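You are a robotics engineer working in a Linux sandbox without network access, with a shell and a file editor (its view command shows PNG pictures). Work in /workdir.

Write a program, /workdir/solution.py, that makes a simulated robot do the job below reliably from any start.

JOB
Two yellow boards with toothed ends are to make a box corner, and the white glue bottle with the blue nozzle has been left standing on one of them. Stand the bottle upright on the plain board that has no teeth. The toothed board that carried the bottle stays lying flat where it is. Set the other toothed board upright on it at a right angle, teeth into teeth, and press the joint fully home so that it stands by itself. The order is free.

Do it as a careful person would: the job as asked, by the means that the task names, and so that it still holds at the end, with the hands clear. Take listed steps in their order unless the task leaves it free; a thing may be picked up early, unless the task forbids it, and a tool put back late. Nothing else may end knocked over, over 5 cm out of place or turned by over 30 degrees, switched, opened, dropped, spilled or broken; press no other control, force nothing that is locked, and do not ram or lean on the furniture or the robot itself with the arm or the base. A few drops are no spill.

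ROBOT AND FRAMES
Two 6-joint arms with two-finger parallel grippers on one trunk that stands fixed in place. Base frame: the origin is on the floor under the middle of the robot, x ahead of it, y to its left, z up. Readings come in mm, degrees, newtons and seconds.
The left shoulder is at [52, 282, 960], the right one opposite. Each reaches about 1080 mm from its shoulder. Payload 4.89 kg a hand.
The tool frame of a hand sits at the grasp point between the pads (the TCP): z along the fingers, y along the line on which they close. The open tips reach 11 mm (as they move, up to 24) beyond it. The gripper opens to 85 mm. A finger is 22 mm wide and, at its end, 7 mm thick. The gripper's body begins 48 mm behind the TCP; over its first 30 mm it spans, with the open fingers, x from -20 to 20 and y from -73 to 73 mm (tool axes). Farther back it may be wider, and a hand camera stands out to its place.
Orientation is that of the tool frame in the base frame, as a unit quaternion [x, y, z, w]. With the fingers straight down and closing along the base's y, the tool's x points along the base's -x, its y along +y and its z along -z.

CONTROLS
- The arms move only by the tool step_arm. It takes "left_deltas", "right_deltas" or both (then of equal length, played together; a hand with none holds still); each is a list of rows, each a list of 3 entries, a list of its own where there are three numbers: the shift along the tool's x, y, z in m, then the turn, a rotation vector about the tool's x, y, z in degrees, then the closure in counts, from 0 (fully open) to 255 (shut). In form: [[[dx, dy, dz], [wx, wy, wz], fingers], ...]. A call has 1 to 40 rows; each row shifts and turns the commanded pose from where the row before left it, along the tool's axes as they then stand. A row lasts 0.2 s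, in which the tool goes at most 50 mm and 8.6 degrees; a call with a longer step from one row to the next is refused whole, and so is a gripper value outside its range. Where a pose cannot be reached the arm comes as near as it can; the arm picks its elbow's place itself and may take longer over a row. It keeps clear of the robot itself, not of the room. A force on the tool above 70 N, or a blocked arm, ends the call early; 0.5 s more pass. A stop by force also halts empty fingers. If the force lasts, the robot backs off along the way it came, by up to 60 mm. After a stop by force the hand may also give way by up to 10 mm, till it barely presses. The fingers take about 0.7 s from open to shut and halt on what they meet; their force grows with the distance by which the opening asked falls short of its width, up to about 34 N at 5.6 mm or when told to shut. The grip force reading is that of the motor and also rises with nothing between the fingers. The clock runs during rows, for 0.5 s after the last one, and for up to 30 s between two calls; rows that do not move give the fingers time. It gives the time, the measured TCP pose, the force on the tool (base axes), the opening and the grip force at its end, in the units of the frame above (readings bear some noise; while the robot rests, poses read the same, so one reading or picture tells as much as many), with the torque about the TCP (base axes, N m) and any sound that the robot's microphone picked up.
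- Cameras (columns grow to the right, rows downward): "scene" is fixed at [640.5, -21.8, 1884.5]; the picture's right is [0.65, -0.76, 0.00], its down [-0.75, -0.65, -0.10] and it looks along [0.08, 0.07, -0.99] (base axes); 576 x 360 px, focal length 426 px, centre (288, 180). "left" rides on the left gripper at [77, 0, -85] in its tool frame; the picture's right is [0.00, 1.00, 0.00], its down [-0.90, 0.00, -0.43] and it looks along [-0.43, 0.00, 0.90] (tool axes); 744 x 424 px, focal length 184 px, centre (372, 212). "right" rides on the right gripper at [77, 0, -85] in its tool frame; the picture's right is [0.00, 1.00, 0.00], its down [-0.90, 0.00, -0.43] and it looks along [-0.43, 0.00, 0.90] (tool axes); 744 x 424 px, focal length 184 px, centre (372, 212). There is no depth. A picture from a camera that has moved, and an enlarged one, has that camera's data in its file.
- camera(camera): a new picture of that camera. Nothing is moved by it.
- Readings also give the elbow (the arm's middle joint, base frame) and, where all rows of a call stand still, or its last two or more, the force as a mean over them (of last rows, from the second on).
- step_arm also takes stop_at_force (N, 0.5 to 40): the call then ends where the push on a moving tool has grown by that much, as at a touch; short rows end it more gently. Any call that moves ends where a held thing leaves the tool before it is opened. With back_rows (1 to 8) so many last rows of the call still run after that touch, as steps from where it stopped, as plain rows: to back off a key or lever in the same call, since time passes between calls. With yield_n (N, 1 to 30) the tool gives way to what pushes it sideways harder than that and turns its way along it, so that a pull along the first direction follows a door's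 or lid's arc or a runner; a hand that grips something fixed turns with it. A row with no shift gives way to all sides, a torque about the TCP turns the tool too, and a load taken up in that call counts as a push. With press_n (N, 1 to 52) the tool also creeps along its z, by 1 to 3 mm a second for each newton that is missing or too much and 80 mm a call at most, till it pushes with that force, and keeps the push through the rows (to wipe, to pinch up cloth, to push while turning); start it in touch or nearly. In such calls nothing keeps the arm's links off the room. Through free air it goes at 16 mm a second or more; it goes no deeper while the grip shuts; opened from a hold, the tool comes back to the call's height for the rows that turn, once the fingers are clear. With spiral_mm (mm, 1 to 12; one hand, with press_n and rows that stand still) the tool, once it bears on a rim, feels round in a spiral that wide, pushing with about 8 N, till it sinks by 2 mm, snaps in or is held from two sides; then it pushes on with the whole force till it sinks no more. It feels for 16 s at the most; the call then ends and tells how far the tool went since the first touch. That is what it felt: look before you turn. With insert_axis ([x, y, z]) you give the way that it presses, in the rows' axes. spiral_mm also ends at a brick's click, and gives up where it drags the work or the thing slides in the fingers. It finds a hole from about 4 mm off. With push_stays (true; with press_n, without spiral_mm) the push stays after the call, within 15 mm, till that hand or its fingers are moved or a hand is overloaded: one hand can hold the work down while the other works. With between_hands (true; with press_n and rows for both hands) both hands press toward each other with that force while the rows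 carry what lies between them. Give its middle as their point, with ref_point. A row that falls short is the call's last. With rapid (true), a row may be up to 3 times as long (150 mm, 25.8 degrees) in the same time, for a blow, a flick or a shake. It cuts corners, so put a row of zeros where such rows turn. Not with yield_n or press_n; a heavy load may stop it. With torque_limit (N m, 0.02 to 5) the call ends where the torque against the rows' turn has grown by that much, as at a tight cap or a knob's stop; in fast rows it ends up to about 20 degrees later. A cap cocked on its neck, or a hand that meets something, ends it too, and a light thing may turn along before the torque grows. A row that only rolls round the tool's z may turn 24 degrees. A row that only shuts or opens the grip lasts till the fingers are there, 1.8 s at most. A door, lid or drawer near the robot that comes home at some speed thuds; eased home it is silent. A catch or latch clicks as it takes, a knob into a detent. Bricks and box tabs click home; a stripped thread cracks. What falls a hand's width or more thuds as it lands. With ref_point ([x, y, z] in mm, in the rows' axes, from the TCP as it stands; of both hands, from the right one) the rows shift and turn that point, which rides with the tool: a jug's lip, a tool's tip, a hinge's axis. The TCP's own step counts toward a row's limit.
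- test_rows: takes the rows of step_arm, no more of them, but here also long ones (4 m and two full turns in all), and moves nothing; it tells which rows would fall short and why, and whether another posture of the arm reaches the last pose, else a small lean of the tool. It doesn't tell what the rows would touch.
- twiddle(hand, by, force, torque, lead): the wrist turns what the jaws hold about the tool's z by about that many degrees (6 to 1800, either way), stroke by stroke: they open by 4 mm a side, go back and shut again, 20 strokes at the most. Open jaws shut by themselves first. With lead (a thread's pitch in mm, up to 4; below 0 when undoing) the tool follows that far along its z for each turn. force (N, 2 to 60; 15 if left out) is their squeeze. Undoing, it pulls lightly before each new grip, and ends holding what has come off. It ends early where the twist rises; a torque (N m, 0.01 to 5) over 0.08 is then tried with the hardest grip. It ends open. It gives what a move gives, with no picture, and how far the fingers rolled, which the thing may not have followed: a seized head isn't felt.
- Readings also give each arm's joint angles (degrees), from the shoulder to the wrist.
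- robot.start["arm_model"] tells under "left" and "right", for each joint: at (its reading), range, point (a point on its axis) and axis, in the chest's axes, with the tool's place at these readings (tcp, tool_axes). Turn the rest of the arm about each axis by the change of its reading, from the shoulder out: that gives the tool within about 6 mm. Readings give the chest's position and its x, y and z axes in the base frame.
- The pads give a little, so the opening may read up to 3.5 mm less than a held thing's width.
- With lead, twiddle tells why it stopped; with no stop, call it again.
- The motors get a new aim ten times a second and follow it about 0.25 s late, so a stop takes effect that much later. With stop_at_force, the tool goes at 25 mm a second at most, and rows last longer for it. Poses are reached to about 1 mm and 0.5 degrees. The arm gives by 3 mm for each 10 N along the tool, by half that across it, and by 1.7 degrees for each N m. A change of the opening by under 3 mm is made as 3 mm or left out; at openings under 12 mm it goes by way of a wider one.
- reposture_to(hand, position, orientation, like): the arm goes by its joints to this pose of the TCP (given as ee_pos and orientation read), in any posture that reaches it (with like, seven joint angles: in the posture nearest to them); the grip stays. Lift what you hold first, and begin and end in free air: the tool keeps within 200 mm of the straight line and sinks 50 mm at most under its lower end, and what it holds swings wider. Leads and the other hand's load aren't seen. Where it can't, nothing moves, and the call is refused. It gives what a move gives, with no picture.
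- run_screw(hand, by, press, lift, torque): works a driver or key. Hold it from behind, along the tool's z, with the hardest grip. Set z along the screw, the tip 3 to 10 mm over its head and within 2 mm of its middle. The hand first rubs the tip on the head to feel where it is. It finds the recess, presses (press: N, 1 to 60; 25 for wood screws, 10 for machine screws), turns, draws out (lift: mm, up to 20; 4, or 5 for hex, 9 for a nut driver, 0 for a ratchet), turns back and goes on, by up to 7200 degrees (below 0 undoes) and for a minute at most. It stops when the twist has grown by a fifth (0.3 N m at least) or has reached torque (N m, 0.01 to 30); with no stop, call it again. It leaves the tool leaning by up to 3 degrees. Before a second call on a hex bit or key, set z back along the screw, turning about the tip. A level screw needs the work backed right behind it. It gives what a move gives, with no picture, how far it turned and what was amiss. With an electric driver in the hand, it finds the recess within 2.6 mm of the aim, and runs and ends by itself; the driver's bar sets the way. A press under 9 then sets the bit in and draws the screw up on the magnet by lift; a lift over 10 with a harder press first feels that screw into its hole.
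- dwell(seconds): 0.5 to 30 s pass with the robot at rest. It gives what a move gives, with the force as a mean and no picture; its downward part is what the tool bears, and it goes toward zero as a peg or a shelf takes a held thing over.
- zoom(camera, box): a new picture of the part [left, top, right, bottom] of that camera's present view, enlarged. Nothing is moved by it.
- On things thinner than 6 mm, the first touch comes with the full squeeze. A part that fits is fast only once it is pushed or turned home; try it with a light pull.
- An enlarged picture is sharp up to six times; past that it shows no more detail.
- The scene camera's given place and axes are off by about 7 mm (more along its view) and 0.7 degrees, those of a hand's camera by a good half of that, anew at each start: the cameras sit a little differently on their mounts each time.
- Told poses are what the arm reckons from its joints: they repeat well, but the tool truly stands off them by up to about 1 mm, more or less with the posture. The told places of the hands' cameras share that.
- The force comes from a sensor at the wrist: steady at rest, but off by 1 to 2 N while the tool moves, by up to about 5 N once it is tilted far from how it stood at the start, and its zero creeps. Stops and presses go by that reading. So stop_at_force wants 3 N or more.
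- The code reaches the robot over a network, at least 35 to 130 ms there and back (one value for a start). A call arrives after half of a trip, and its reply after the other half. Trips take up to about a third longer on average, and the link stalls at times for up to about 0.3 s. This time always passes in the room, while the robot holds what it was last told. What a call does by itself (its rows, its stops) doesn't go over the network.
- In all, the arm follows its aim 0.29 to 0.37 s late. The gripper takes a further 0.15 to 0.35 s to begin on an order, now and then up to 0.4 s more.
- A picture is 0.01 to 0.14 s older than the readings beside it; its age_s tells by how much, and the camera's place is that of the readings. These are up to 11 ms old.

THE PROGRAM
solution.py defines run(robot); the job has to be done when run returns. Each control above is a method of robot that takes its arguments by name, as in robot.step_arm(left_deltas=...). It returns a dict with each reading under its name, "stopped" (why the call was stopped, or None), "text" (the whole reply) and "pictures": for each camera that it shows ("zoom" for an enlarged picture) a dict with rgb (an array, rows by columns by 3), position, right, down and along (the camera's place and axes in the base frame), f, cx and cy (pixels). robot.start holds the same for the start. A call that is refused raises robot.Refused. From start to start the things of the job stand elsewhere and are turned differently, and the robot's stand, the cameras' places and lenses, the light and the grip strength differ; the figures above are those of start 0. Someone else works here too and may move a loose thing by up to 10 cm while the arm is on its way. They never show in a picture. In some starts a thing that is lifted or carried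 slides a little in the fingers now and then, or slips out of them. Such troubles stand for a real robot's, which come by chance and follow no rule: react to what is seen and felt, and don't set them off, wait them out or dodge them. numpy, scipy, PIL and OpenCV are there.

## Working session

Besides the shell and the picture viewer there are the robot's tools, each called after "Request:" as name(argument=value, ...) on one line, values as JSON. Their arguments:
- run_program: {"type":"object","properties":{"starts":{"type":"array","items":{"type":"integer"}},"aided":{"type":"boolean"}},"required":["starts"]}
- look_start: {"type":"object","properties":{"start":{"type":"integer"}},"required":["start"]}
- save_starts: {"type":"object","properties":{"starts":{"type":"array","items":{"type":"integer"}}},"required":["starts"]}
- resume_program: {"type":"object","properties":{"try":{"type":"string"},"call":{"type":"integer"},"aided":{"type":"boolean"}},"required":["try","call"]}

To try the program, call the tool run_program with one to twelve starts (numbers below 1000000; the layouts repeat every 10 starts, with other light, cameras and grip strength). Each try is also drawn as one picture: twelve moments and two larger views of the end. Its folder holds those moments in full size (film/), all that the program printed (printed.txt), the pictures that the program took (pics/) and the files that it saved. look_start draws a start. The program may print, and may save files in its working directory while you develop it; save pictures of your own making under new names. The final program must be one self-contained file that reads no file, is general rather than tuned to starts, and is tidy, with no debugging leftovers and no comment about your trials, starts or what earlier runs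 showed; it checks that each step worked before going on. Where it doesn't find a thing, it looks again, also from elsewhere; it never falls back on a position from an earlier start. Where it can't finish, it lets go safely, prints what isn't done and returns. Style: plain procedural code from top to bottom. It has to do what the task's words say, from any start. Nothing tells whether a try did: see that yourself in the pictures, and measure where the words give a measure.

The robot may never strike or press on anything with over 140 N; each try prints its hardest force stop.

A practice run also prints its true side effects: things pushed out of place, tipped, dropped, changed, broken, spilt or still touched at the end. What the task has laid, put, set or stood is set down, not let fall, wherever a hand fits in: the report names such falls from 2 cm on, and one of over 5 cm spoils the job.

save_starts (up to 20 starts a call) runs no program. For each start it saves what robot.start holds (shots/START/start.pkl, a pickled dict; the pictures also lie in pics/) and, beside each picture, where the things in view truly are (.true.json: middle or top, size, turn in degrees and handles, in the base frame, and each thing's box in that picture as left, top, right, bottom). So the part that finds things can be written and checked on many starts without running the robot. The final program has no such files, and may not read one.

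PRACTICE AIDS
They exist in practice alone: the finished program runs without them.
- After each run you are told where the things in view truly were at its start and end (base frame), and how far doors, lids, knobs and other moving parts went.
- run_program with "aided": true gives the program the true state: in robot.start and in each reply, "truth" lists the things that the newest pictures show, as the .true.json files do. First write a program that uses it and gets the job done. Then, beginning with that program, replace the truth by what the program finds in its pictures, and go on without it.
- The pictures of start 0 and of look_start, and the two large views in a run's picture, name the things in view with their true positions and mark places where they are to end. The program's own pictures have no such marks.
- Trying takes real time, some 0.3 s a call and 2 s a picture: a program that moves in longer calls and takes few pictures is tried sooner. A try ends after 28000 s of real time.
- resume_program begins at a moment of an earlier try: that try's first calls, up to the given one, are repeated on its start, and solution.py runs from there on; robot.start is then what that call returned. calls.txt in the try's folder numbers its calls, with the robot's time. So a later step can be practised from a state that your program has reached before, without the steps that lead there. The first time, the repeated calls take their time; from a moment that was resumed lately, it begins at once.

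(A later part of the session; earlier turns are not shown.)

```bash
cd /workdir && cat dev/build.py && cat src/a_head.py src/b_edges.py src/c_search.py
```

```text
import glob, sys, re
final = 'final' in sys.argv
text = ''.join(open(f).read() for f in sorted(glob.glob('/workdir/src/*.py')))
if final:
    text = ''.join(l for l in text.splitlines(True) if not l.rstrip().endswith('#dev'))
text = re.sub(r'\n+(# ------)', r'\n\n\n\1', text).rstrip() + '\n'
for extra in sys.argv[1:]:
    if extra.endswith('.py'): text += open(extra).read()
open('/workdir/solution.py', 'w').write(text)
compile(text, 'solution.py', 'exec'); print(len(text.splitlines()), 'lines')
"""Stand the glue bottle on the plain board and join the two toothed boards into a box corner.

The left hand moves the bottle and then watches the joint; the right hand stands the loose
board up and presses it in. Lengths are in mm and angles in degrees, in the base frame.
A pose is a pair (position, 3 x 3 matrix whose columns are the axes).
"""
from contextlib import suppress

import cv2
import numpy as np
from scipy.optimize import least_squares
from scipy.spatial.transform import Rotation

# The boards. A toothed board's frame sits in the middle of its row of teeth:
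# x along the row (a tooth lies at the +x edge), y toward the tips, z across the thickness.
WIDTH, LENGTH, THICK = 165.1, 205.0, 19.05
TEETH, PITCH, DEPTH, PLAY = 13, 12.7, 19.05, 0.06
BACK = DEPTH / 2 - LENGTH

X, Y, UP = np.eye(3)


# ---------------------------------------------------------------- geometry

def unit(v):
    return np.asarray(v, float) / np.linalg.norm(v)


def turn(degrees):
    """The rotation matrix of a rotation vector."""
    return Rotation.from_rotvec(np.radians(degrees)).as_matrix()


def turn_of(R):
    """The rotation vector of a rotation matrix."""
    return np.degrees(Rotation.from_matrix(R).as_rotvec())


def heading(azimuth):
    return turn(azimuth * UP) @ X


def azimuth_of(v):
    return np.degrees(np.arctan2(v[1], v[0]))


def level(v):
    return np.asarray(v, float) * [1, 1, 0]


def frame(z, x):
    """Axes with the given z, and with x as near to the given one as can be."""
    z = unit(z)
    x = unit(x - z * (x @ z))
    return np.column_stack([x, np.cross(z, x), z])


def lattice(axes, spans, step):
    """Shifts on a regular grid along the given axes, up to the span either way."""
    lines = [step * np.arange(-(span // step), span // step + 1) for span in spans]
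    return np.stack([g.ravel() for g in np.meshgrid(*lines)], 1) @ np.array(axes, float)


def swung(pose, axis, angles, pivot=None):
    """A pose turned by each of the angles about an axis, through its own origin or through the pivot."""
    p, R = pose
    pivot = p if pivot is None else pivot
    return [(pivot + turn(angle * axis) @ (p - pivot), turn(angle * axis) @ R) for angle in angles]


def board_shape(outline, blocks):
    """A board's edges (from a to b) and the solid blocks (low to high) that may hide them."""
    corners = np.array(outline, float)
    following = np.roll(corners, -1, axis=0)
    half = np.full(len(corners), THICK / 2)
    x0, x1, y0, y1 = np.array(blocks, float).T
    z = np.full(len(x0), THICK / 2)
    return {'a': np.vstack([np.c_[corners, half], np.c_[corners, -half], np.c_[corners, half]]),
            'b': np.vstack([np.c_[following, half], np.c_[following, -half], np.c_[corners, -half]]),
            'low': np.c_[x0, y0, -z], 'high': np.c_[x1, y1, z]}


def toothed_shape():
    root, tip, side = -DEPTH / 2, DEPTH / 2, WIDTH / 2
    outline = [(-side, root), (-side, BACK), (side, BACK)]
    blocks = [(-side, side, BACK, root)]
    for k in range(TEETH):
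        x1 = side - k * PITCH - PLAY
        x0 = x1 - PITCH / 2 + 2 * PLAY
        outline += [(x1, root), (x1, tip), (x0, tip), (x0, root)]
        blocks.append((x0, x1, root - 1, tip))
    return board_shape(outline, blocks)


def plain_shape():
    x, y = WIDTH / 2, LENGTH / 2
    return board_shape([(-x, -y), (x, -y), (x, y), (-x, y)], [(-x, x, -y, y)])


TOOTHED, PLAIN = toothed_shape(), plain_shape()


# ---------------------------------------------------------------- pictures and edges

def project(pic, points):
    d = np.asarray(points, float) - pic['position']
    depth = np.maximum(d @ pic['along'], 1e-3)
    return np.stack([pic['cx'] + pic['f'] * (d @ pic['right']) / depth,
                     pic['cy'] + pic['f'] * (d @ pic['down']) / depth], -1)


def ray(pic, uv):
    u, v = (np.asarray(uv) - [pic['cx'], pic['cy']]) / pic['f']
    return unit(pic['along'] + u * pic['right'] + v * pic['down'])


def in_sight(pic, uv):
    """Which pixels lie in the picture and clear of the hand's own fingers."""
    rows, columns = pic['rgb'].shape[:2]
    inside = (uv > 4).all(-1) & (uv[..., 0] < columns - 4) & (uv[..., 1] < rows - 4)
    if pic['camera'] == 'scene':
        return inside
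    u, v = (uv[..., 0] - pic['cx']) / pic['f'], (uv[..., 1] - pic['cy']) / pic['f']
    return inside & ((v < 0.12) | (np.abs(u) > 0.48 + v))


def sample(image, uv):
    """The image's values at any array of pixel places."""
    places = (uv.reshape(-1, 2) - 0.5).astype(np.float32)
    count = len(places)
    places = np.vstack([places, np.zeros((-count % 1024, 2), np.float32)]).reshape(-1, 1024, 2)
    values = cv2.remap(image, places, None, cv2.INTER_LINEAR, borderMode=cv2.BORDER_REPLICATE)
    return values.reshape(-1, *image.shape[2:])[:count].reshape(*uv.shape[:-1], *image.shape[2:])


def smooth(pic):
    if 'smooth' not in pic:
        pic['smooth'] = cv2.GaussianBlur(pic['rgb'].astype(np.float32), (0, 0), 0.8)
    return pic['smooth']


def edge_field(image, faint=0.02):
    """Cosine and sine of twice the gradient's direction, fading out where the edge is faint."""
    logs = np.log(image + 20)
    gx, gy = (cv2.Sobel(logs, cv2.CV_32F, dx, 1 - dx) / 8 for dx in (1, 0))
    xx, xy, yy = (gx * gx).sum(2), (gx * gy).sum(2), (gy * gy).sum(2)
    return np.dstack([xx - yy, 2 * xy]) / (xx + yy + faint ** 2)[..., None]


def hidden(eye, points, shape, pose):
    """Which points the board hides from the eye."""
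    p, R = pose
    origin, way = (eye - p) @ R, (points - eye) @ R
    way = np.where(np.abs(way) < 1e-9, 1e-9, way)[:, None]
    t0, t1 = (shape['low'] + 0.03 - origin) / way, (shape['high'] - 0.03 - origin) / way
    near, far = np.minimum(t0, t1).max(2), np.maximum(t0, t1).min(2)
    return ((near < far) & (near < 1) & (far > 0)).any(1)


def seen_edges(pic, shape, pose, step, boards):
    """Points on the edges in view: place and direction on the board, edge number, pixel, pixels per mm."""
    p, R = pose
    span = shape['b'] - shape['a']
    length = np.linalg.norm(span, axis=1)
    count = np.maximum(1, length // step).astype(int)
    edge = np.repeat(np.arange(len(span)), count)
    part = np.concatenate([(np.arange(n) + 0.5) / n - 0.5 for n in count])
    way = span[edge] / length[edge, None]
    local = shape['a'][edge] + span[edge] / 2 + (part * (length[edge] - 2))[:, None] * way
    points = local @ R.T + p
    uv = project(pic, points)
    seen = in_sight(pic, uv) & ((points - pic['position']) @ pic['along'] > 15)
    for board in boards:
        seen[seen] = ~hidden(pic['position'], points[seen], *board)
    tangent = (project(pic, points + 0.1 * way @ R.T) - uv) * 10
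    return local[seen], way[seen], edge[seen], uv[seen], tangent[seen]


def lone_edges(pic, shape, pose, others, step=3.0):
    """Those edge points in view that have no parallel edge within three pixels."""
    boards = [(shape, pose), *others]
    sets = [seen_edges(pic, *board, step, boards) for board in boards]
    local, _, edge, uv, tangent = sets[0]
    lone = np.ones(len(uv), bool)
    for k, (_, _, edge2, uv2, tangent2) in enumerate(sets):
        scale = np.linalg.norm(tangent2, axis=1) + 1e-9
        way = tangent2 / scale[:, None]
        normal = way[:, ::-1] * [-1, 1]
        along = np.abs(uv @ way.T - (uv2 * way).sum(1))
        across = np.abs(uv @ normal.T - (uv2 * normal).sum(1))
        parallel = np.abs(tangent @ way.T) > 0.8 * np.linalg.norm(tangent, axis=1)[:, None]
        foreign = (edge[:, None] != edge2) | (k > 0)
        lone &= ~((along < 0.8 * step * scale) & (across < 3) & parallel & foreign).any(1)
    return local[lone], uv[lone], tangent[lone]


def nearest_edges(pic, uv, tangent, reach):
    """Across each point: the normal, the pixel of the most likely edge in reach, and its weight."""
    tangent = tangent / (np.linalg.norm(tangent, axis=1, keepdims=True) + 1e-12)
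    normal = tangent[:, ::-1] * [-1, 1]
    steps = np.arange(-reach - 1.5, reach + 1.51, 0.5)
    strip = (uv[:, None, None] + steps[:, None, None] * normal[:, None, None]
             + np.array([-1.5, 0, 1.5])[:, None] * tangent[:, None, None])
    profile = sample(smooth(pic), strip).mean(2)
    slope = np.linalg.norm(profile[:, 4:] - profile[:, :-4], axis=2)
    steps, inner = steps[3:-3], slope[:, 1:-1]
    peak = (inner >= slope[:, :-2]) & (inner > slope[:, 2:])
    merit = peak * np.sqrt(inner) * np.exp(-0.5 * (steps / (0.7 * reach)) ** 2)
    best, each = merit.argmax(1), np.arange(len(uv))
    before, top, after = (slope[each, best + k] for k in range(3))
    offset = steps[best] + 0.25 * (before - after) / np.minimum(before - 2 * top + after, -1e-6)
    weight = np.clip((top - 4) / 16, 0, 1) * peak.any(1)
    return normal, uv + np.clip(offset, -reach, reach)[:, None] * normal, weight


def slide_board(pic, shape, poses, shifts, blur=1.0, others=()):
    """Among all the poses with all the shifts, the one for whose edges the picture gives most evidence."""
    if 'field' not in pic:
        pic['field'] = edge_field(smooth(pic))
    pixels = blur * pic['f'] / np.linalg.norm(poses[0][0] - pic['position'])
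    field = cv2.GaussianBlur(pic['field'], (0, 0), max(0.6, pixels))
    field[[0, -1]] = field[:, [0, -1]] = 0
    best = (-np.inf, poses[0])
    for p, R in poses:
        local, _, _, _, tangent = seen_edges(pic, shape, (p, R), 6.0, [(shape, (p, R)), *others])
        if len(local) < 10:
            continue
        angle = 2 * np.arctan2(tangent[:, 0], -tangent[:, 1])
        found = sample(field, project(pic, local @ R.T + p + shifts[:, None]))
        evidence = (found[..., 0] * np.cos(angle) + found[..., 1] * np.sin(angle) - 0.15).sum(1)
        if evidence.max() > best[0]:
            best = (evidence.max(), (p + shifts[evidence.argmax()], R))
    return best[1]


def fit_board(pic, shape, pose, doubt, reaches=(2, 1.5, 1, 0.5, 0.3), others=()):
    """Pull a board's edges onto those of the picture.

    doubt holds how far the pose may be off (three shifts, three turns).
    Gives the pose, the share of edge points that agree, and the pose's covariance.
    """
    p, R = pose
    prior = np.diag(1 / np.square(doubt, dtype=float))
    for reach in reaches:
        local, uv, tangent = lone_edges(pic, shape, (p, R), others)
        if len(local) < 30:
            return pose, 0.0, np.linalg.inv(prior)
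        reach = max(1.5, reach * pic['f'] / np.linalg.norm(p - pic['position']))
        normal, found, weight = nearest_edges(pic, uv, tangent, reach)
        for k in range(5):
            points = local @ R.T + p
            uv = project(pic, points)
            miss = ((found - uv) * normal).sum(1)
            depth = (points - pic['position']) @ pic['along']
            outward = ((uv - [pic['cx'], pic['cy']]) * normal).sum(1)
            rate = (pic['f'] * normal @ [pic['right'], pic['down']] - np.outer(outward, pic['along'])) / depth[:, None]
            rate = np.c_[rate, np.radians(np.cross(points - p, rate))]
            trust = weight / (1 + (miss / max(0.5, 0.6 * reach * 0.75 ** k)) ** 2) ** 2 / 4
            information = prior + rate.T @ (rate * trust[:, None])
            drift = np.r_[p - pose[0], turn_of(R @ pose[1].T)]
            step = np.linalg.solve(information, rate.T @ (trust * miss) - prior @ drift)
            p, R = p + step[:3], turn(step[3:]) @ R
    return (p, R), np.mean((np.abs(miss) < 0.8) & (weight > 0.15)), np.linalg.inv(information)


# ---------------------------------------------------------------- searching the bench

CELL = 2.0
SEARCH_X, SEARCH_Y = np.arange(400, 1150, CELL), np.arange(-650, 800, CELL)


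def from_above(pic, height):
    """The picture laid out on a level plane (rows along y, columns along x), and where it is seen."""
    x, y = np.meshgrid(SEARCH_X, SEARCH_Y)
    uv = project(pic, np.dstack([x, y, np.full(x.shape, height)]))
    image = sample(pic['rgb'].astype(np.float32), uv)
    return image, cv2.erode(in_sight(pic, uv).astype(np.float32), np.ones((7, 7)))


def stencil_axes(azimuth, radius):
    """Distances along and across a direction, for each cell of a square stencil."""
    x, y = np.meshgrid(*[CELL * np.arange(-(radius // CELL), radius // CELL + 1)] * 2)
    c, s, _ = heading(azimuth)
    return c * x + s * y, c * y - s * x


def spread(image, stencil):
    return cv2.filter2D(image, -1, stencil.astype(np.float32), borderType=cv2.BORDER_CONSTANT)


def peaks(scores, azimuths, height, count, apart):
    """The best places in a stack of score maps, as (score, position, azimuth); apart: along and across."""
    best, which = scores.max(0), scores.argmax(0)
    found = []
    for _ in range(count):
        row, column = np.unravel_index(best.argmax(), best.shape)
        azimuth = float(azimuths[which[row, column]])
        found.append((best[row, column], np.array([SEARCH_X[column], SEARCH_Y[row], height]), azimuth))
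        cv2.ellipse(best, (int(column), int(row)), [int(a / CELL) for a in apart], azimuth, 0, 360, -1.0, -1)
    return found


def rows_of_teeth(pic, top):
    """Places where the picture has stripes of the teeth's pitch and extent."""
    image, seen = from_above(pic, top)
    grey = np.log(image.mean(2) + 20)
    ripple = (grey - cv2.GaussianBlur(grey, (0, 0), PITCH / CELL / 2.5)) * seen
    azimuths, scores = np.arange(0, 180, 6), []
    for azimuth in azimuths:
        along, across = stencil_axes(azimuth, 86)
        window = (np.abs(along) < WIDTH / 2) & (np.abs(across) < DEPTH / 2)
        window = window / window.sum()
        phase = 2 * np.pi * along / PITCH
        wave = np.hypot(spread(ripple, window * np.cos(phase)), spread(ripple, window * np.sin(phase)))
        scores.append(wave / np.sqrt(np.abs(spread(ripple ** 2, window)) + 0.04 ** 2))
    return peaks(np.array(scores), azimuths, top - THICK / 2, 3, (190, 28))


def plain_outlines(pic, top):
    """Places where the picture has the four sides of a board's top."""
    image, seen = from_above(pic, top)
    field = edge_field(cv2.GaussianBlur(image, (0, 0), 0.7), 0.012)
    field = cv2.GaussianBlur(field * seen[..., None], (0, 0), 1.2)
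    azimuths, scores = np.arange(0, 180, 3), []
    for azimuth in azimuths:
        score = 1.0
        for normal, distance, length in ((azimuth, WIDTH / 2, LENGTH), (azimuth + 90, LENGTH / 2, WIDTH)):
            across, along = stencil_axes(normal, length / 2)
            line = (np.abs(across) < CELL) & (np.abs(along) < length / 2)
            side = np.maximum(spread(field @ heading(2 * normal)[:2].astype(np.float32), line / line.sum()), 0) + 0.03
            cells = np.round(heading(normal)[1::-1] * distance / CELL).astype(int)
            score = score * np.roll(side, cells, (0, 1)) * np.roll(side, -cells, (0, 1))
        scores.append(score ** 0.25)
    return peaks(np.array(scores), azimuths, top - THICK / 2, 7, (50, 50))
```

```bash
cd /workdir && cat src/d_learn.py src/e_bottle.py
```

```text
# ---------------------------------------------------------------- the cameras' mounts and the boards' poses

# One Kalman filter holds, six numbers each, the errors of the cameras on their mounts
# and the poses of both toothed boards. Seeing a board from several sides sorts these apart.
MOUNT_DOUBT = {'left': [4, 4, 7] + [0.45] * 3, 'right': [4, 4, 7] + [0.45] * 3, 'scene': [8, 8, 15] + [0.8] * 3}
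SLOT = {name: slice(6 * k, 6 * k + 6) for k, name in enumerate([*MOUNT_DOUBT, 'flat', 'loose'])}
KNOWN = {}


def forget_everything():
    KNOWN.clear()
    KNOWN['covariance'] = np.zeros((6 * len(SLOT), 6 * len(SLOT)))
    for camera, doubt in MOUNT_DOUBT.items():
        KNOWN[camera] = np.zeros(6)
        KNOWN['covariance'][SLOT[camera], SLOT[camera]] = np.diag(np.square(doubt))


def camera_axes(pic):
    return np.column_stack([pic['right'], pic['down'], pic['along']])


def corrected(pic):
    """Give the picture its camera's place and axes as they are now known."""
    position, axes = pic.setdefault('told', (pic['position'], camera_axes(pic)))
    error = KNOWN[pic['camera']]
    pic['position'] = position + axes @ error[:3]
    pic['right'], pic['down'], pic['along'] = (axes @ turn(error[3:])).T
    return pic


def lay_anew(name, pose):
    """Take a board as lying level somewhere near this pose, whatever was known of it."""
    p, R = pose
    KNOWN[name] = (p, frame(UP * np.sign(R[2, 2]), R[:, 0]))
    covariance = KNOWN['covariance']
    covariance[SLOT[name]] = covariance[:, SLOT[name]] = 0
    covariance[SLOT[name], SLOT[name]] = np.diag(np.square([40, 40, 40, 0.08, 0.08, 10]))


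def learn(name, pic, pose, scatter):
    """Work one sighting of a lying board into the filter. False if it is at odds with what is known."""
    axes = camera_axes(pic)
    rate = np.zeros((6, 6 * len(SLOT)))
    rate[:, SLOT[name]] = np.eye(6)
    lever = np.radians(np.cross(pose[0] - pic['position'], axes.T).T)
    rate[:, SLOT[pic['camera']]] = np.block([[-axes, lever], [np.zeros((3, 3)), -axes]])
    covariance = KNOWN['covariance']
    surprise = np.r_[pose[0] - KNOWN[name][0], turn_of(pose[1] @ KNOWN[name][1].T)]
    expected = rate @ covariance @ rate.T + scatter + np.diag(np.square([0.7] * 3 + [0.15] * 3))
    if surprise @ np.linalg.solve(expected, surprise) > 40:
        return False
    gain = covariance @ rate.T @ np.linalg.inv(expected)
    change = gain @ surprise
    covariance -= gain @ expected @ gain.T
    for key, slot in SLOT.items():
        if key in MOUNT_DOUBT:
            KNOWN[key] = KNOWN[key] + change[slot]
        elif key in KNOWN:
            KNOWN[key] = (KNOWN[key][0] + change[slot][:3], turn(change[slot][3:]) @ KNOWN[key][1])
    return True


def teeth_on_gaps(pic, pose):
    """Whether the teeth of a lying board at this pose look much less like its upper face than its gaps do."""
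    p, R = pose
    places = p + THICK / 2 * UP + np.outer(WIDTH / 2 - PITCH / 2 * (np.arange(2 * TEETH) + 0.5), R[:, 0])
    row, face = (sample(smooth(pic), project(pic, places - back * R[:, 1])) for back in (0, DEPTH))
    teeth, gaps = np.median(np.linalg.norm(row - face, axis=1).reshape(TEETH, 2), axis=0)
    return teeth > 3 * gaps + 20


def match_lying(pic, guess, span=16, swing=1.5, rise=10):
    """The fit of a lying toothed board near a guess: pose, share of agreeing edges, covariance.

    span, swing and rise: how far it may be shifted, turned and off in height.
    """
    poses, doubt = swung(guess, UP, np.arange(-swing, swing + 0.1, 1.5)), [10, 10, rise, 1.5, 1.5, 3]
    pose = slide_board(pic, TOOTHED, poses, lattice([X, Y], [span, span], 2), 1.3)
    pose = slide_board(pic, TOOTHED, swung(pose, UP, (-0.8, 0, 0.8)), lattice([X, Y, UP], [9, 9, 1.2 * rise], 1.5))
    fits = [fit_board(pic, TOOTHED, start, doubt, (2.5, 2, 1.5, 1, 0.5)) for start in (guess, pose)]
    fits = [(pose, 0.0 if teeth_on_gaps(pic, pose) else share, scatter) for pose, share, scatter in fits]
    return max(fits, key=lambda fit: fit[1])


def turned_over(pose):
    """A toothed board in the same outline with its other face up, teeth and gaps changing places."""
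    return pose[0], pose[1] * [-1, 1, -1]


def toothed_guesses(position, azimuth):
    """The four ways a toothed board can lie with its teeth in this row."""
    poses = [(position, frame(UP, way * heading(azimuth))) for way in (1, -1)]
    return poses + [turned_over(pose) for pose in poses]


# ---------------------------------------------------------------- seeing the bottle

# Its blue cap and nozzle as rings (height over the foot, radius), its body as ovals (height, two half axes).
BLUE_PARTS = [[(133, 14), (148.3, 14.2), (150.7, 7.2)], [(150.7, 7.2), (174.6, 3.1)]]
BODY = [(3, 32, 20), (95, 33, 21), (112, 27, 19), (130, 13, 13)]
CAP_HEIGHT = 148
INSET = 1.0  # pixels by which a patch's outline lies inside the thing's true edge
CIRCLE = np.array([heading(a) for a in range(0, 360, 10)])


def blue_patches(pic):
    """The outlines of the blue patches of a picture."""
    red, green, blue = np.moveaxis(smooth(pic), 2, 0)
    mask = ((blue - red) / (blue + red + 30) > 0.1) & (green < 0.92 * blue)
    outlines = cv2.findContours(mask.astype(np.uint8), cv2.RETR_EXTERNAL, cv2.CHAIN_APPROX_NONE)[0]
    return [outline[:, 0] + 0.5 for outline in outlines if len(outline) >= 14]


def blue_gaps(pic, outline, foot, axes):
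    """How many pixels each point of an outline lies outside the silhouette of the cap and nozzle."""
    normals = np.vstack([CIRCLE, CIRCLE @ turn(5 * UP)])[:, :2].T
    parts = [project(pic, foot + np.vstack([r * CIRCLE + h * UP for h, r in part]) @ axes.T) for part in BLUE_PARTS]
    return np.minimum(*[(outline @ normals - (rings @ normals).max(0)).max(1) for rings in parts]) + INSET


def cap_by_size(pic, outline):
    """The cap's rough place, from the direction and the width of its outline."""
    width = min(cv2.minAreaRect(outline.astype(np.float32))[1]) + 2 * INSET
    way = ray(pic, outline.mean(0))
    return pic['position'] + way * pic['f'] * 28.4 / width / (way @ pic['along'])


def possible_caps(pic, height):
    """The blue patches that have about the cap's size if they are at this height over the bench: place, outline."""
    for outline in blue_patches(pic):
        way = ray(pic, outline.mean(0))
        reach = (height - pic['position'][2]) / min(way[2], -1e-3)
        cap = pic['position'] + reach * way
        on_bench = SEARCH_X[0] < cap[0] < SEARCH_X[-1] and SEARCH_Y[0] < cap[1] < SEARCH_Y[-1]
        if on_bench and np.linalg.norm(cap_by_size(pic, outline) - cap) < 0.4 * reach:
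            yield cap, outline


def fit_blue(views, pose_of, guess, doubt, starts):
    """The numbers, near a guess, whose pose of the bottle explains views (picture, blue outline); and the misfit.

    The misfit is 1 where the outlines are as far off as can be put up with.
    A part of an outline may stray, since the cap's shaded side hardly looks blue.
    """
    views = [(pic, outline[outline[:, 1] > 2]) for pic, outline in views]

    def misses(numbers):
        gaps = [blue_gaps(pic, outline, *pose_of(numbers)) for pic, outline in views]
        softened = [np.arcsinh(gap) * np.sqrt(min(1, 25 / len(gap))) for gap in gaps]
        return np.concatenate([*softened, (numbers - guess) / doubt])

    best = min((least_squares(misses, start, max_nfev=40) for start in starts), key=lambda fit: fit.cost).x
    foot, axes = pose_of(best)
    pixels = [pic['f'] / np.linalg.norm(foot + CAP_HEIGHT * axes[:, 2] - pic['position']) for pic, _ in views]
    return best, max(np.percentile(np.abs(blue_gaps(pic, outline, foot, axes)), 65) / (1 + 1.5 * scale)
                     for (pic, outline), scale in zip(views, pixels))


def fit_standing(views, foot, doubt):
    """The foot of the upright bottle near a guess, and the misfit."""
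    starts = [foot, cap_by_size(*views[-1]) - CAP_HEIGHT * UP]
    return fit_blue(views, lambda place: (place, np.eye(3)), foot, doubt, starts)


def fit_fallen(view, cap):
    """The pose of the bottle, lying with its cap near a guess, and the misfit."""
    def pose_of(numbers):
        axes = frame(turn(numbers[3] * UP) @ turn(numbers[4] * Y) @ X, UP)
        return numbers[:3] - CAP_HEIGHT * axes[:, 2], axes

    starts = [[*cap, azimuth, 0] for azimuth in range(0, 360, 60)]
    numbers, misfit = fit_blue([view], pose_of, [*cap, 0, 0], [40, 40, 14, np.inf, 9], starts)
    return pose_of(numbers), misfit


def spot_bottle(pic, floor):
    """The foot of the bottle, if the picture shows it upright at about this height; and its view."""
    best = (1, None, None)
    for cap, outline in possible_caps(pic, floor + CAP_HEIGHT):
        foot, misfit = fit_standing([(pic, outline)], cap - CAP_HEIGHT * UP, [50, 50, 1])
        if misfit < best[0]:
            best = (misfit, foot, (pic, outline))
    return best[1:]


def bottle_azimuth(pics, foot):
    """The direction of the bottle's long side, from its body's outline."""
    oval = np.sign(CIRCLE) * np.abs(CIRCLE) ** 0.7
    body = np.vstack([oval * [a, b, 0] + h * UP for h, a, b in BODY])
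    azimuths = np.arange(0, 180, 5)
    scores = np.zeros(len(azimuths))
    for pic in pics:
        field = cv2.GaussianBlur(edge_field(smooth(pic), 0.05), (0, 0), 1.5)
        for k, azimuth in enumerate(azimuths):
            hull = cv2.convexHull(project(pic, foot + body @ turn(azimuth * UP).T).astype(np.float32))[:, 0]
            side = np.roll(hull, -1, axis=0) - hull
            angle, length = 2 * np.arctan2(side[:, 0], -side[:, 1]), np.linalg.norm(side, axis=1)
            found = sample(field, hull + np.linspace(0.1, 0.9, 5)[:, None, None] * side).mean(0)
            scores[k] += np.average(found[:, 0] * np.cos(angle) + found[:, 1] * np.sin(angle), weights=length)
    return float(azimuths[scores.argmax()])
```

```bash
cd /workdir && cat src/f_arms.py src/g_find.py
```

```text
# ---------------------------------------------------------------- arms and cameras

OPEN, WIDE, AJAR, SHUT = 0, 105, 150, 255
NOW = {}


def note(*words):  #dev
    with open('log.txt', 'a') as log:  #dev
        print('%6.1f' % NOW['time_s'], *[np.round(w, 2).tolist() if isinstance(w, (np.ndarray, float)) else w for w in words], file=log)  #dev
#dev
#dev
def take_in(reply):
    """Keep a reply's readings, and follow by ear whether the joint has snapped home."""
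    NOW.update(reply)
    for line in reply['text'].splitlines():
        if line.startswith('heard:'):
            note(line)  #dev
            for word in line.replace(',', ' ').split():
                NOW['snapped'] = {'snap': True, 'pop': False}.get(word, NOW['snapped'])
    return reply


def begin(robot):
    NOW.clear()
    NOW.update(snapped=False, grip={'left': OPEN, 'right': OPEN}, lens={})
    take_in(robot.start)
    forget_everything()
    for hand in ('left', 'right'):
        pic, (p, R) = robot.start['pictures'][hand], tool(hand)
        NOW['lens'][hand] = {**{key: pic[key] @ R for key in ('right', 'down', 'along')},
                             'position': (pic['position'] - p) @ R}


def tool(hand):
    return np.array(NOW[hand + '_ee_pos'], float), Rotation.from_quat(NOW[hand + '_orientation']).as_matrix()


def opening(hand):
    return NOW[hand + '_gripper_width']


def move(robot, hand, *poses, grip=None, pace=35, swing=7, rest=1, **options):
    """Take the tool through the poses, at most pace mm and swing degrees a row. True if it arrived."""
    if grip is not None:
        NOW['grip'][hand] = grip
    grip = NOW['grip'][hand]
    p, R = tool(hand)
    rows = []
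    for goal, axes in poses:
        twist = turn_of(R.T @ axes)
        count = int(max(1, np.ceil(np.linalg.norm(goal - p) / pace), np.ceil(np.linalg.norm(twist) / swing)))
        for k in range(count):
            shift = (goal - p) @ R @ turn(twist * k / count) / count / 1000
            rows.append([shift.tolist(), (twist / count).tolist(), grip])
        p, R = goal, axes
    rows += [[[0, 0, 0], [0, 0, 0], grip]] * rest
    for first in range(0, len(rows), 40):
        if take_in(robot.step_arm(**{hand + '_deltas': rows[first:first + 40]}, **options))['stopped']:
            break
    reached, axes = tool(hand)
    note('move', hand, reached, 'off', reached - p, turn_of(axes @ R.T), 'F', NOW[hand + '_ft_force'], 'w', opening(hand), (NOW['stopped'] or '')[:110])  #dev
    return not NOW['stopped'] and np.linalg.norm(reached - p) < 6 and np.linalg.norm(turn_of(axes @ R.T)) < 3


def nudge(robot, hand, shift, **options):
    p, R = tool(hand)
    return move(robot, hand, (p + shift, R), **options)


def fingers(robot, hand, grip):
    move(robot, hand, grip=grip)


def carried(pose, before, after):
    """Where a held thing is once the tool has gone from one pose to another."""
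    Q = after[1] @ before[1].T
    return after[0] + Q @ (pose[0] - before[0]), Q @ pose[1]


def leaning(azimuth, tilt, camera_side):
    """Tool axes: fingers tilted from straight down toward an azimuth, the camera ahead (1) or behind (-1)."""
    ahead, tilt = heading(azimuth), np.radians(tilt)
    return frame(np.sin(tilt) * ahead - np.cos(tilt) * UP, camera_side * (np.cos(tilt) * ahead + np.sin(tilt) * UP))


def look(robot, camera):
    return corrected({**take_in(robot.camera(camera=camera))['pictures'][camera], 'camera': camera})


def look_closer(robot, camera, points):
    """An enlarged picture of the part of a camera's view that holds these points."""
    wide = {**robot.start['pictures'][camera], 'camera': camera}
    if camera != 'scene':
        p, R = tool(camera)
        wide.update({key: R @ value for key, value in NOW['lens'][camera].items()})
        wide['position'] += p
    corrected(wide)
    uv, size = project(wide, points), np.array(wide['rgb'].shape[1::-1])
    low = np.clip(uv.min(0) - 3, 0, size - 40)
    high = np.clip(uv.max(0) + 3, low + 40, size)
    reply = take_in(robot.zoom(camera=camera, box=[int(value) for value in (*low, *high)]))
    return corrected({**reply['pictures']['zoom'], 'camera': camera})


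def corners(pose, low, high):
    """The corners of a box given in a pose's own axes."""
    return pose[0] + np.array([(x, y, z) for x in (low[0], high[0]) for y in (low[1], high[1])
                               for z in (low[2], high[2])]) @ pose[1].T


# ---------------------------------------------------------------- finding the things

# Poses from which each hand overlooks the bench: its usual one, then others to look again from.
OUTLOOKS = {
    'left': [(np.array(p, float), leaning(azimuth, tilt, -1)) for p, azimuth, tilt in
             [((600, 220, 1230), 0, 22), ((680, 370, 1200), 0, 12), ((560, 130, 1240), -15, 28)]],
    'right': [(np.array(p, float), leaning(azimuth, tilt, -1)) for p, azimuth, tilt in
              [((620, -250, 1200), 0, 25), ((700, -340, 1200), 0, 15), ((560, -200, 1230), 15, 28)]]}
WORK_HEIGHTS = (890, 870, 910, 850, 930)


def board_top():
    """The height of a lying board's upper face."""
    return KNOWN['flat'][0][2] + THICK / 2


def middle(pose):
    """A toothed board's pose, moved from its teeth to its middle."""
    return pose[0] + pose[1][:, 1] * (BACK + LENGTH / 2), pose[1]


def inside(pose, point):
    """How far a point lies inside the outline of a lying board with this middle (below 0: outside)."""
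    room = [WIDTH / 2, LENGTH / 2] - np.abs((point - pose[0]) @ pose[1])[:2]
    return room.min() if room.max() > 0 else -np.linalg.norm(room)


def look_at_board(robot, camera, poses, margin):
    boxes = [corners(pose, [-WIDTH / 2 - margin, BACK - margin, -THICK], [WIDTH / 2 + margin, DEPTH + margin, THICK])
             for pose in poses]
    return look_closer(robot, camera, np.vstack(boxes))


def sight(robot, hand, name, teeth_in_view=True):
    """Measure a lying toothed board again where it was last seen. True if it is there.

    Its outline alone tells neither its height nor which face is up, so without the teeth these are kept.
    """
    pic = look_at_board(robot, hand, [KNOWN[name]], 12)
    kept = match_lying(pic, KNOWN[name], rise=10 if teeth_in_view else 2)
    other = match_lying(pic, turned_over(KNOWN[name])) if teeth_in_view else kept
    pose, share, scatter = other if other[1] > kept[1] + 0.04 else kept
    if share > 0.55 and not learn(name, pic, pose, scatter):
        note('anew', hand, name)  #dev
        lay_anew(name, pose)
        learn(name, pic, pose, scatter)
    note('sight', hand, name, share, other[1], pose[0], 'est', KNOWN[name][0], azimuth_of(KNOWN[name][1][:, 1]), pose[1][2, 2], 'mount', KNOWN[hand])  #dev
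    return share > 0.55


def align_scene_camera(robot, name):
    """Learn how the scene camera sits on its mount, from a board that a hand's camera has measured."""
    pic = look_at_board(robot, 'scene', [KNOWN[name]], 26)
    pose, share, scatter = match_lying(pic, KNOWN[name], 30)
    if share > 0.72:
        learn(name, pic, pose, scatter)
    note('align', name, share, pose[0] - KNOWN[name][0], KNOWN['scene'])  #dev


def match_guesses(robot, camera, guesses):
    """A close picture of a lying toothed board and its best fit from rough guesses. A weak fit aims a second look."""
    for _ in range(2):
        pic = look_at_board(robot, camera, guesses, 15)
        pose, share, scatter = max((match_lying(pic, guess, 20, 4.5) for guess in guesses), key=lambda fit: fit[1])
        if share > 0.75:
            break
        guesses = [pose, turned_over(pose)]
    return pic, pose, share, scatter


def search(robot, name, wide, top, is_it):
    """Search a hand camera's picture for the lying toothed board that passes the test. True if it is found."""
    for score, position, azimuth in rows_of_teeth(wide, top):
        guesses = [guess for guess in toothed_guesses(position, azimuth) if is_it(guess)]
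        if score < 0.25 or not guesses:
            continue
        pic, pose, share, scatter = match_guesses(robot, wide['camera'], guesses)
        note('search', wide['camera'], name, float(score), position, share, pose[0], azimuth_of(pose[1][:, 1]), pose[1][2, 2])  #dev
        if share > 0.6 and abs(pose[1][2, 2]) > 0.99 and is_it(pose):
            lay_anew(name, pose)
            learn(name, pic, pose, scatter)
            return True
    return False


def find_carrier(robot):
    """Find the toothed board on which the bottle stands; it is the one that stays flat."""
    for outlook in OUTLOOKS['left']:
        move(robot, 'left', outlook)
        wide = look(robot, 'left')
        for top in WORK_HEIGHTS:
            foot, _ = spot_bottle(wide, top)
            note('first spot', foot)  #dev
            if foot is not None and search(robot, 'flat', wide, top, lambda pose: inside(middle(pose), foot) > -45):
                return True
    return False


def find_loose(robot):
    """Find the other toothed board, lying anywhere on the bench."""
    for outlook in OUTLOOKS['right']:
        move(robot, 'right', outlook)
        if 'loose' in KNOWN and sight(robot, 'right', 'loose'):
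            return True
        flat = middle(KNOWN['flat'])
        if search(robot, 'loose', look(robot, 'right'), board_top(), lambda pose: inside(flat, pose[0]) < -5):
            return True
    return False


def match_plain(robot, camera, guess):
    """The plain board's pose near a guess, and the share of its edges that agree."""
    height = (board_top() - THICK / 2) * UP
    guess, reach = (level(guess[0]) + height, guess[1]), np.array([WIDTH / 2 + 25, LENGTH / 2 + 25, THICK])
    pic = look_closer(robot, camera, corners(guess, -reach, reach))
    shifts = lattice([X, Y], [20, 20], 2)
    starts = [slide_board(pic, PLAIN, [pose], shifts, 1.3) for pose in swung(guess, UP, range(-4, 5))]
    fits = [fit_board(pic, PLAIN, start, [8, 8, 5, 0.5, 0.5, 2], (3, 2, 1.5, 1)) for start in starts]
    pose, share, _ = max(fits, key=lambda fit: fit[1])
    note('plain', camera, guess[0], '->', pose[0], azimuth_of(pose[1][:, 1]), share)  #dev
    return (level(pose[0]) + height, frame(UP, pose[1][:, 0])), share


def plain_guesses(robot, cameras, last):
    """Where each camera should look for the plain board: where it was, then at outlines off the toothed boards."""
    if last is not None:
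        yield from ((camera, last) for camera in cameras)
    toothed = [middle(KNOWN[name]) for name in ('flat', 'loose') if name in KNOWN]
    for camera in cameras:
        found = plain_outlines(look(robot, camera), board_top())
        outlines = [(position, turn(azimuth * UP)) for _, position, azimuth in found
                    if all(inside(board, position) < -50 for board in toothed)]
        yield from ((camera, outline) for outline in outlines[:2])


def see_plain(robot, cameras, last):
    """The plain board as the best of these cameras sees it now, or None. last: where it was, if known."""
    best, best_share = None, 0.6
    for camera, guess in plain_guesses(robot, cameras, last):
        pose, share = match_plain(robot, camera, guess)
        if share > best_share:
            best, best_share = pose, share
        if share > 0.75:
            break
    return best


def see_bottle(robot):
    """The foot of the standing bottle and the left camera's view of it, or None twice."""
    floor = board_top() - THICK / 4
    foot, _ = spot_bottle(look(robot, 'left'), floor)
    if foot is None:
        return None, None
    return spot_bottle(look_closer(robot, 'left', corners((foot, np.eye(3)), [-45, -45, -15], [45, 45, 195])), floor)


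def see_fallen(robot, camera):
    """The pose of the bottle if this camera sees it lying on the bench or on a board, or None."""
    height, fits = board_top() + 4, []
    for rough, _ in possible_caps(look(robot, camera), height):
        pic = look_closer(robot, camera, corners((rough, np.eye(3)), [-45] * 3, [45] * 3))
        fits += [fit_fallen((pic, outline), cap) for cap, outline in possible_caps(pic, height)]
    pose, misfit = min(fits, key=lambda fit: fit[1], default=(None, np.inf))
    note('fallen', camera, *([pose[0], pose[1][:, 2]] if pose else []), sorted(round(float(fit[1]), 2) for fit in fits))  #dev
    return pose if misfit < 0.7 and pose[0][2] < height + 60 else None


def close_views(robot, foot):
    """The left camera's views of blue patches that may be the cap of a bottle with its foot about here."""
    pic, cap = look(robot, 'left'), foot + CAP_HEIGHT * UP
    return [(pic, outline) for outline in blue_patches(pic) if np.linalg.norm(cap_by_size(pic, outline) - cap) < 90]


def see_bottle_near(robot, foot):
    """The standing bottle's foot from a close look at where it should be, or None."""
    fits = [fit_standing([view], foot, [30, 30, 1]) for view in close_views(robot, foot)]
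    foot, misfit = min(fits, key=lambda fit: fit[1], default=(None, np.inf))
    note('bottle', foot, float(misfit))  #dev
    return foot if misfit < 1 else None
```

```bash
cd /workdir && cat src/h_carry.py
```

```text
# ---------------------------------------------------------------- moving the bottle

LEFT_SHOULDER = np.array([52, 282, 960.0])
GRIP_HEIGHT, GRIP_TILT, SHORT_OF_MIDDLE, CLEARANCE = 55, 70, 6, 12
FALLEN_GRIP = 72


def handy_azimuth(point):
    """Where the left hand best points when it lies low near this point."""
    return azimuth_of(point - LEFT_SHOULDER) - 72


def bottle_grip(foot, azimuth, back=0):
    """The tool's pose around the bottle's body, or so far back from it."""
    R = leaning(azimuth, GRIP_TILT, 1)
    return foot + GRIP_HEIGHT * UP - SHORT_OF_MIDDLE * heading(azimuth) - back * R[:, 2], R


def side_to_take(views, foot):
    """The handiest azimuth from which the fingers close squarely on the bottle."""
    long_side = bottle_azimuth([pic for pic, _ in views], foot)
    return long_side + 90 * round((handy_azimuth(foot) - long_side) / 90)


def set_down(robot, hand, reach=48):
    """If the fingers are shut on something, lower it until it touches down."""
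    if NOW['grip'][hand] == SHUT and opening(hand) > 10:
        nudge(robot, hand, -reach * UP, pace=3, stop_at_force=4)


def take_bottle(robot, foot, first):
    """Measure the bottle from a second side, come in on it step by step and grip it. True if it is held."""
    azimuth = side_to_take([first], foot)
    move(robot, 'left', (foot - 120 * heading(azimuth) + 290 * UP, leaning(azimuth, 30, 1)), grip=OPEN)
    sight(robot, 'left', 'flat')
    foot, second = see_bottle(robot)
    if foot is None:
        return False
    views = [(corrected(pic), outline) for pic, outline in (first, second)]
    foot, misfit = fit_standing(views, foot, [30, 30, 30])
    note('two views', foot, float(misfit))  #dev
    if misfit > 1:
        return False
    azimuth, on_bench = side_to_take(views, foot), foot[2] < board_top() - THICK / 2
    far, R = bottle_grip(foot, azimuth, 170)
    move(robot, 'left', (far + 130 * UP, R), (far + 30 * UP, R))
    sight(robot, 'left', 'flat')
    foot = level(foot) + (board_top() - THICK * on_bench) * UP
    for back, leeway in ((None, 30), (75, 20), (0, 9)):
        if back is not None and not move(robot, 'left', bottle_grip(foot, azimuth, back), pace=20):
            return False
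        seen = see_bottle_near(robot, foot)
        if seen is None or np.linalg.norm(seen - foot) > leeway:
            return False
        foot = seen
    fingers(robot, 'left', SHUT)
    return 30 < opening('left') < 75


def swivel(robot, p, azimuth, tilt):
    """Take the left hand, fingers down, to a place and turn its camera to an azimuth the way its wrist allows."""
    outward = azimuth_of(p - LEFT_SHOULDER)
    first, last = (np.clip((a - outward) % 360, 10, 350) for a in (azimuth_of(tool('left')[1][:, 0]), azimuth))
    return move(robot, 'left', *[(p, leaning(outward + a, tilt, 1)) for a in np.linspace(first, last, 4)])


def hover_over(robot, fallen, along, tilt):
    """Bring the open left hand over the fallen bottle, so far along it from its foot. True if it arrived."""
    foot, axes = fallen
    return swivel(robot, level(foot + along * axes[:, 2]) + (board_top() + 100) * UP, azimuth_of(axes[:, 2]), tilt)


def take_fallen(robot, fallen):
    """Grip the fallen bottle from above, turn it handily and tip it upright. True if it is held."""
    for tilt in (GRIP_TILT - 90, -5):  # the steeper hand reaches farther
        if hover_over(robot, fallen, FALLEN_GRIP + 30, tilt):
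            break
    fallen = see_fallen(robot, 'left')
    if fallen is None or not hover_over(robot, fallen, FALLEN_GRIP, tilt):
        return False
    nudge(robot, 'left', -112 * UP, pace=4, stop_at_force=4)
    nudge(robot, 'left', 7 * UP)
    fingers(robot, 'left', SHUT)
    if not 30 < opening('left') < 75:
        return False
    low = level(tool('left')[0]) + (board_top() + 20) * UP
    azimuth, angles = handy_azimuth(low), np.arange(0, 91, 10)
    heights = 46 * np.cos(np.radians(angles)) + FALLEN_GRIP * np.sin(np.radians(angles))
    poses = [(low + height * UP, leaning(azimuth, tilt + angle, 1)) for angle, height in zip(angles, heights)]
    return swivel(robot, poses[0][0], azimuth, tilt) and move(robot, 'left', *poses, swing=5)


def see_bottle_held(robot):
    """The foot of the bottle in the left hand and the angle by which it leans between the pads, or None twice."""
    p, R = tool('left')

    def pose_of(numbers):
        axes = turn(numbers[3] * R[:, 1]) @ frame(UP, R[:, 2])
        return p + axes @ numbers[:3], axes

    gripped, fits = np.array([SHORT_OF_MIDDLE, 0, -GRIP_HEIGHT, 0]), []
    for view in close_views(robot, p - (GRIP_HEIGHT + 20) * UP):
        cap = cap_by_size(*view) - p
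        starts = [[*cap @ pose_of([0, 0, 0, lean])[1] - CAP_HEIGHT * UP, lean] for lean in range(-30, 31, 15)]
        fits.append(fit_blue([view], pose_of, gripped + [1, 0, -10, 0], [7, 5, 20, 25], [gripped, *starts]))
    numbers, misfit = min(fits, key=lambda fit: fit[1], default=(None, np.inf))
    note('held', numbers, float(misfit))  #dev
    return (pose_of(numbers)[0], numbers[3]) if misfit < 1 else (None, None)


def carry_bottle(robot, plain):
    """Carry the gripped bottle low and upright to the plain board's middle.

    Once it has slid in the fingers it only goes as far as a board on which it can be taken anew,
    unless it has come down on the bench.
    """
    flat, checked = middle(KNOWN['flat']), False
    for _ in range(40):
        foot, lean = see_bottle_held(robot)
        if foot is None or opening('left') < 12:
            return
        p, R = tool('left')
        azimuth, tilt = azimuth_of(R[:, 2]), np.degrees(np.arccos(-R[2, 2]))
        slid = np.linalg.norm(bottle_grip(foot, azimuth)[0] - p) > 18 or abs(tilt - GRIP_TILT) > 6
        righting = min(-lean, 85 - tilt)
        way, rise = level(plain[0] - foot), board_top() + CLEARANCE - foot[2]
        distance = np.linalg.norm(way)
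        if abs(righting) > 10:
            Q = turn(righting * R[:, 1])
            lift = board_top() + CLEARANCE + (Q @ (p - foot))[2] - p[2]
            move(robot, 'left', (p + lift * UP, R if lift > 4 else Q @ R), pace=12, swing=5)
        elif slid and (max(inside(flat, foot), inside(plain, foot)) > 22 or foot[2] < board_top() - 14):
            return
        elif distance < 10:
            seen = None if checked else see_plain(robot, ['right'], plain)
            if seen is None or np.linalg.norm(seen[0] - plain[0]) < 25:
                return
            plain, checked = seen, True
        elif rise > 4:
            nudge(robot, 'left', rise * UP, pace=12)
        elif slid and inside(flat, foot) > -15:
            nudge(robot, 'left', 40 * unit(level(flat[0] - foot)), pace=12)
        else:
            part = 1 / np.ceil(distance / 35)
            Q = turn(part * np.clip(handy_azimuth(plain[0]) - azimuth, -distance / 4, distance / 4) * UP)
            move(robot, 'left', (foot + part * way + Q @ (p - foot) + rise * UP, Q @ R), pace=12)


def come_free(robot):
    """Draw the open left hand back level till the bottle stays behind, so that the palm can't lift it by its cap."""
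    ahead = unit(level(tool('left')[1][:, 2]))
    for _ in range(3):
        nudge(robot, 'left', -45 * ahead, pace=10)
        p = tool('left')[0]
        if all((cap_by_size(*view) - p) @ ahead > -10 for view in close_views(robot, p - 100 * UP)):
            return
        nudge(robot, 'left', -25 * UP, pace=3, stop_at_force=4)


def leave_bottle(robot):
    """Set the bottle down, open the left hand and draw it back and up."""
    set_down(robot, 'left', tool('left')[0][2] - board_top() - 20)
    fingers(robot, 'left', OPEN)
    p, R = tool('left')
    if p[2] < board_top() + 250:
        if R[2, 2] > -0.8:
            come_free(robot)
        back = tool('left')[0] - 70 * R[:, 2]
        move(robot, 'left', (back, R), (level(back) + (board_top() + 330) * UP, R), pace=30)


def move_bottle(robot, plain):
    """See to it that the bottle stands about the plain board's middle. Gives that board's pose, or None."""
    blind = 0
    for _ in range(20):
        move(robot, 'left', OUTLOOKS['left'][blind % 3])
        plain = see_plain(robot, ['left', 'scene'], plain)
        foot, view = see_bottle(robot)
        note('survey', None if plain is None else plain[0], foot)  #dev
        fallen = (see_fallen(robot, 'scene') or see_fallen(robot, 'left')) if foot is None else None
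        if plain is None or (foot is None and fallen is None):
            blind += 1
        elif not fallen and np.linalg.norm(level(foot - plain[0])) < 32:
            return plain
        else:
            if take_fallen(robot, fallen) if fallen else take_bottle(robot, foot, view):
                carry_bottle(robot, plain)
            leave_bottle(robot)
    return None
```

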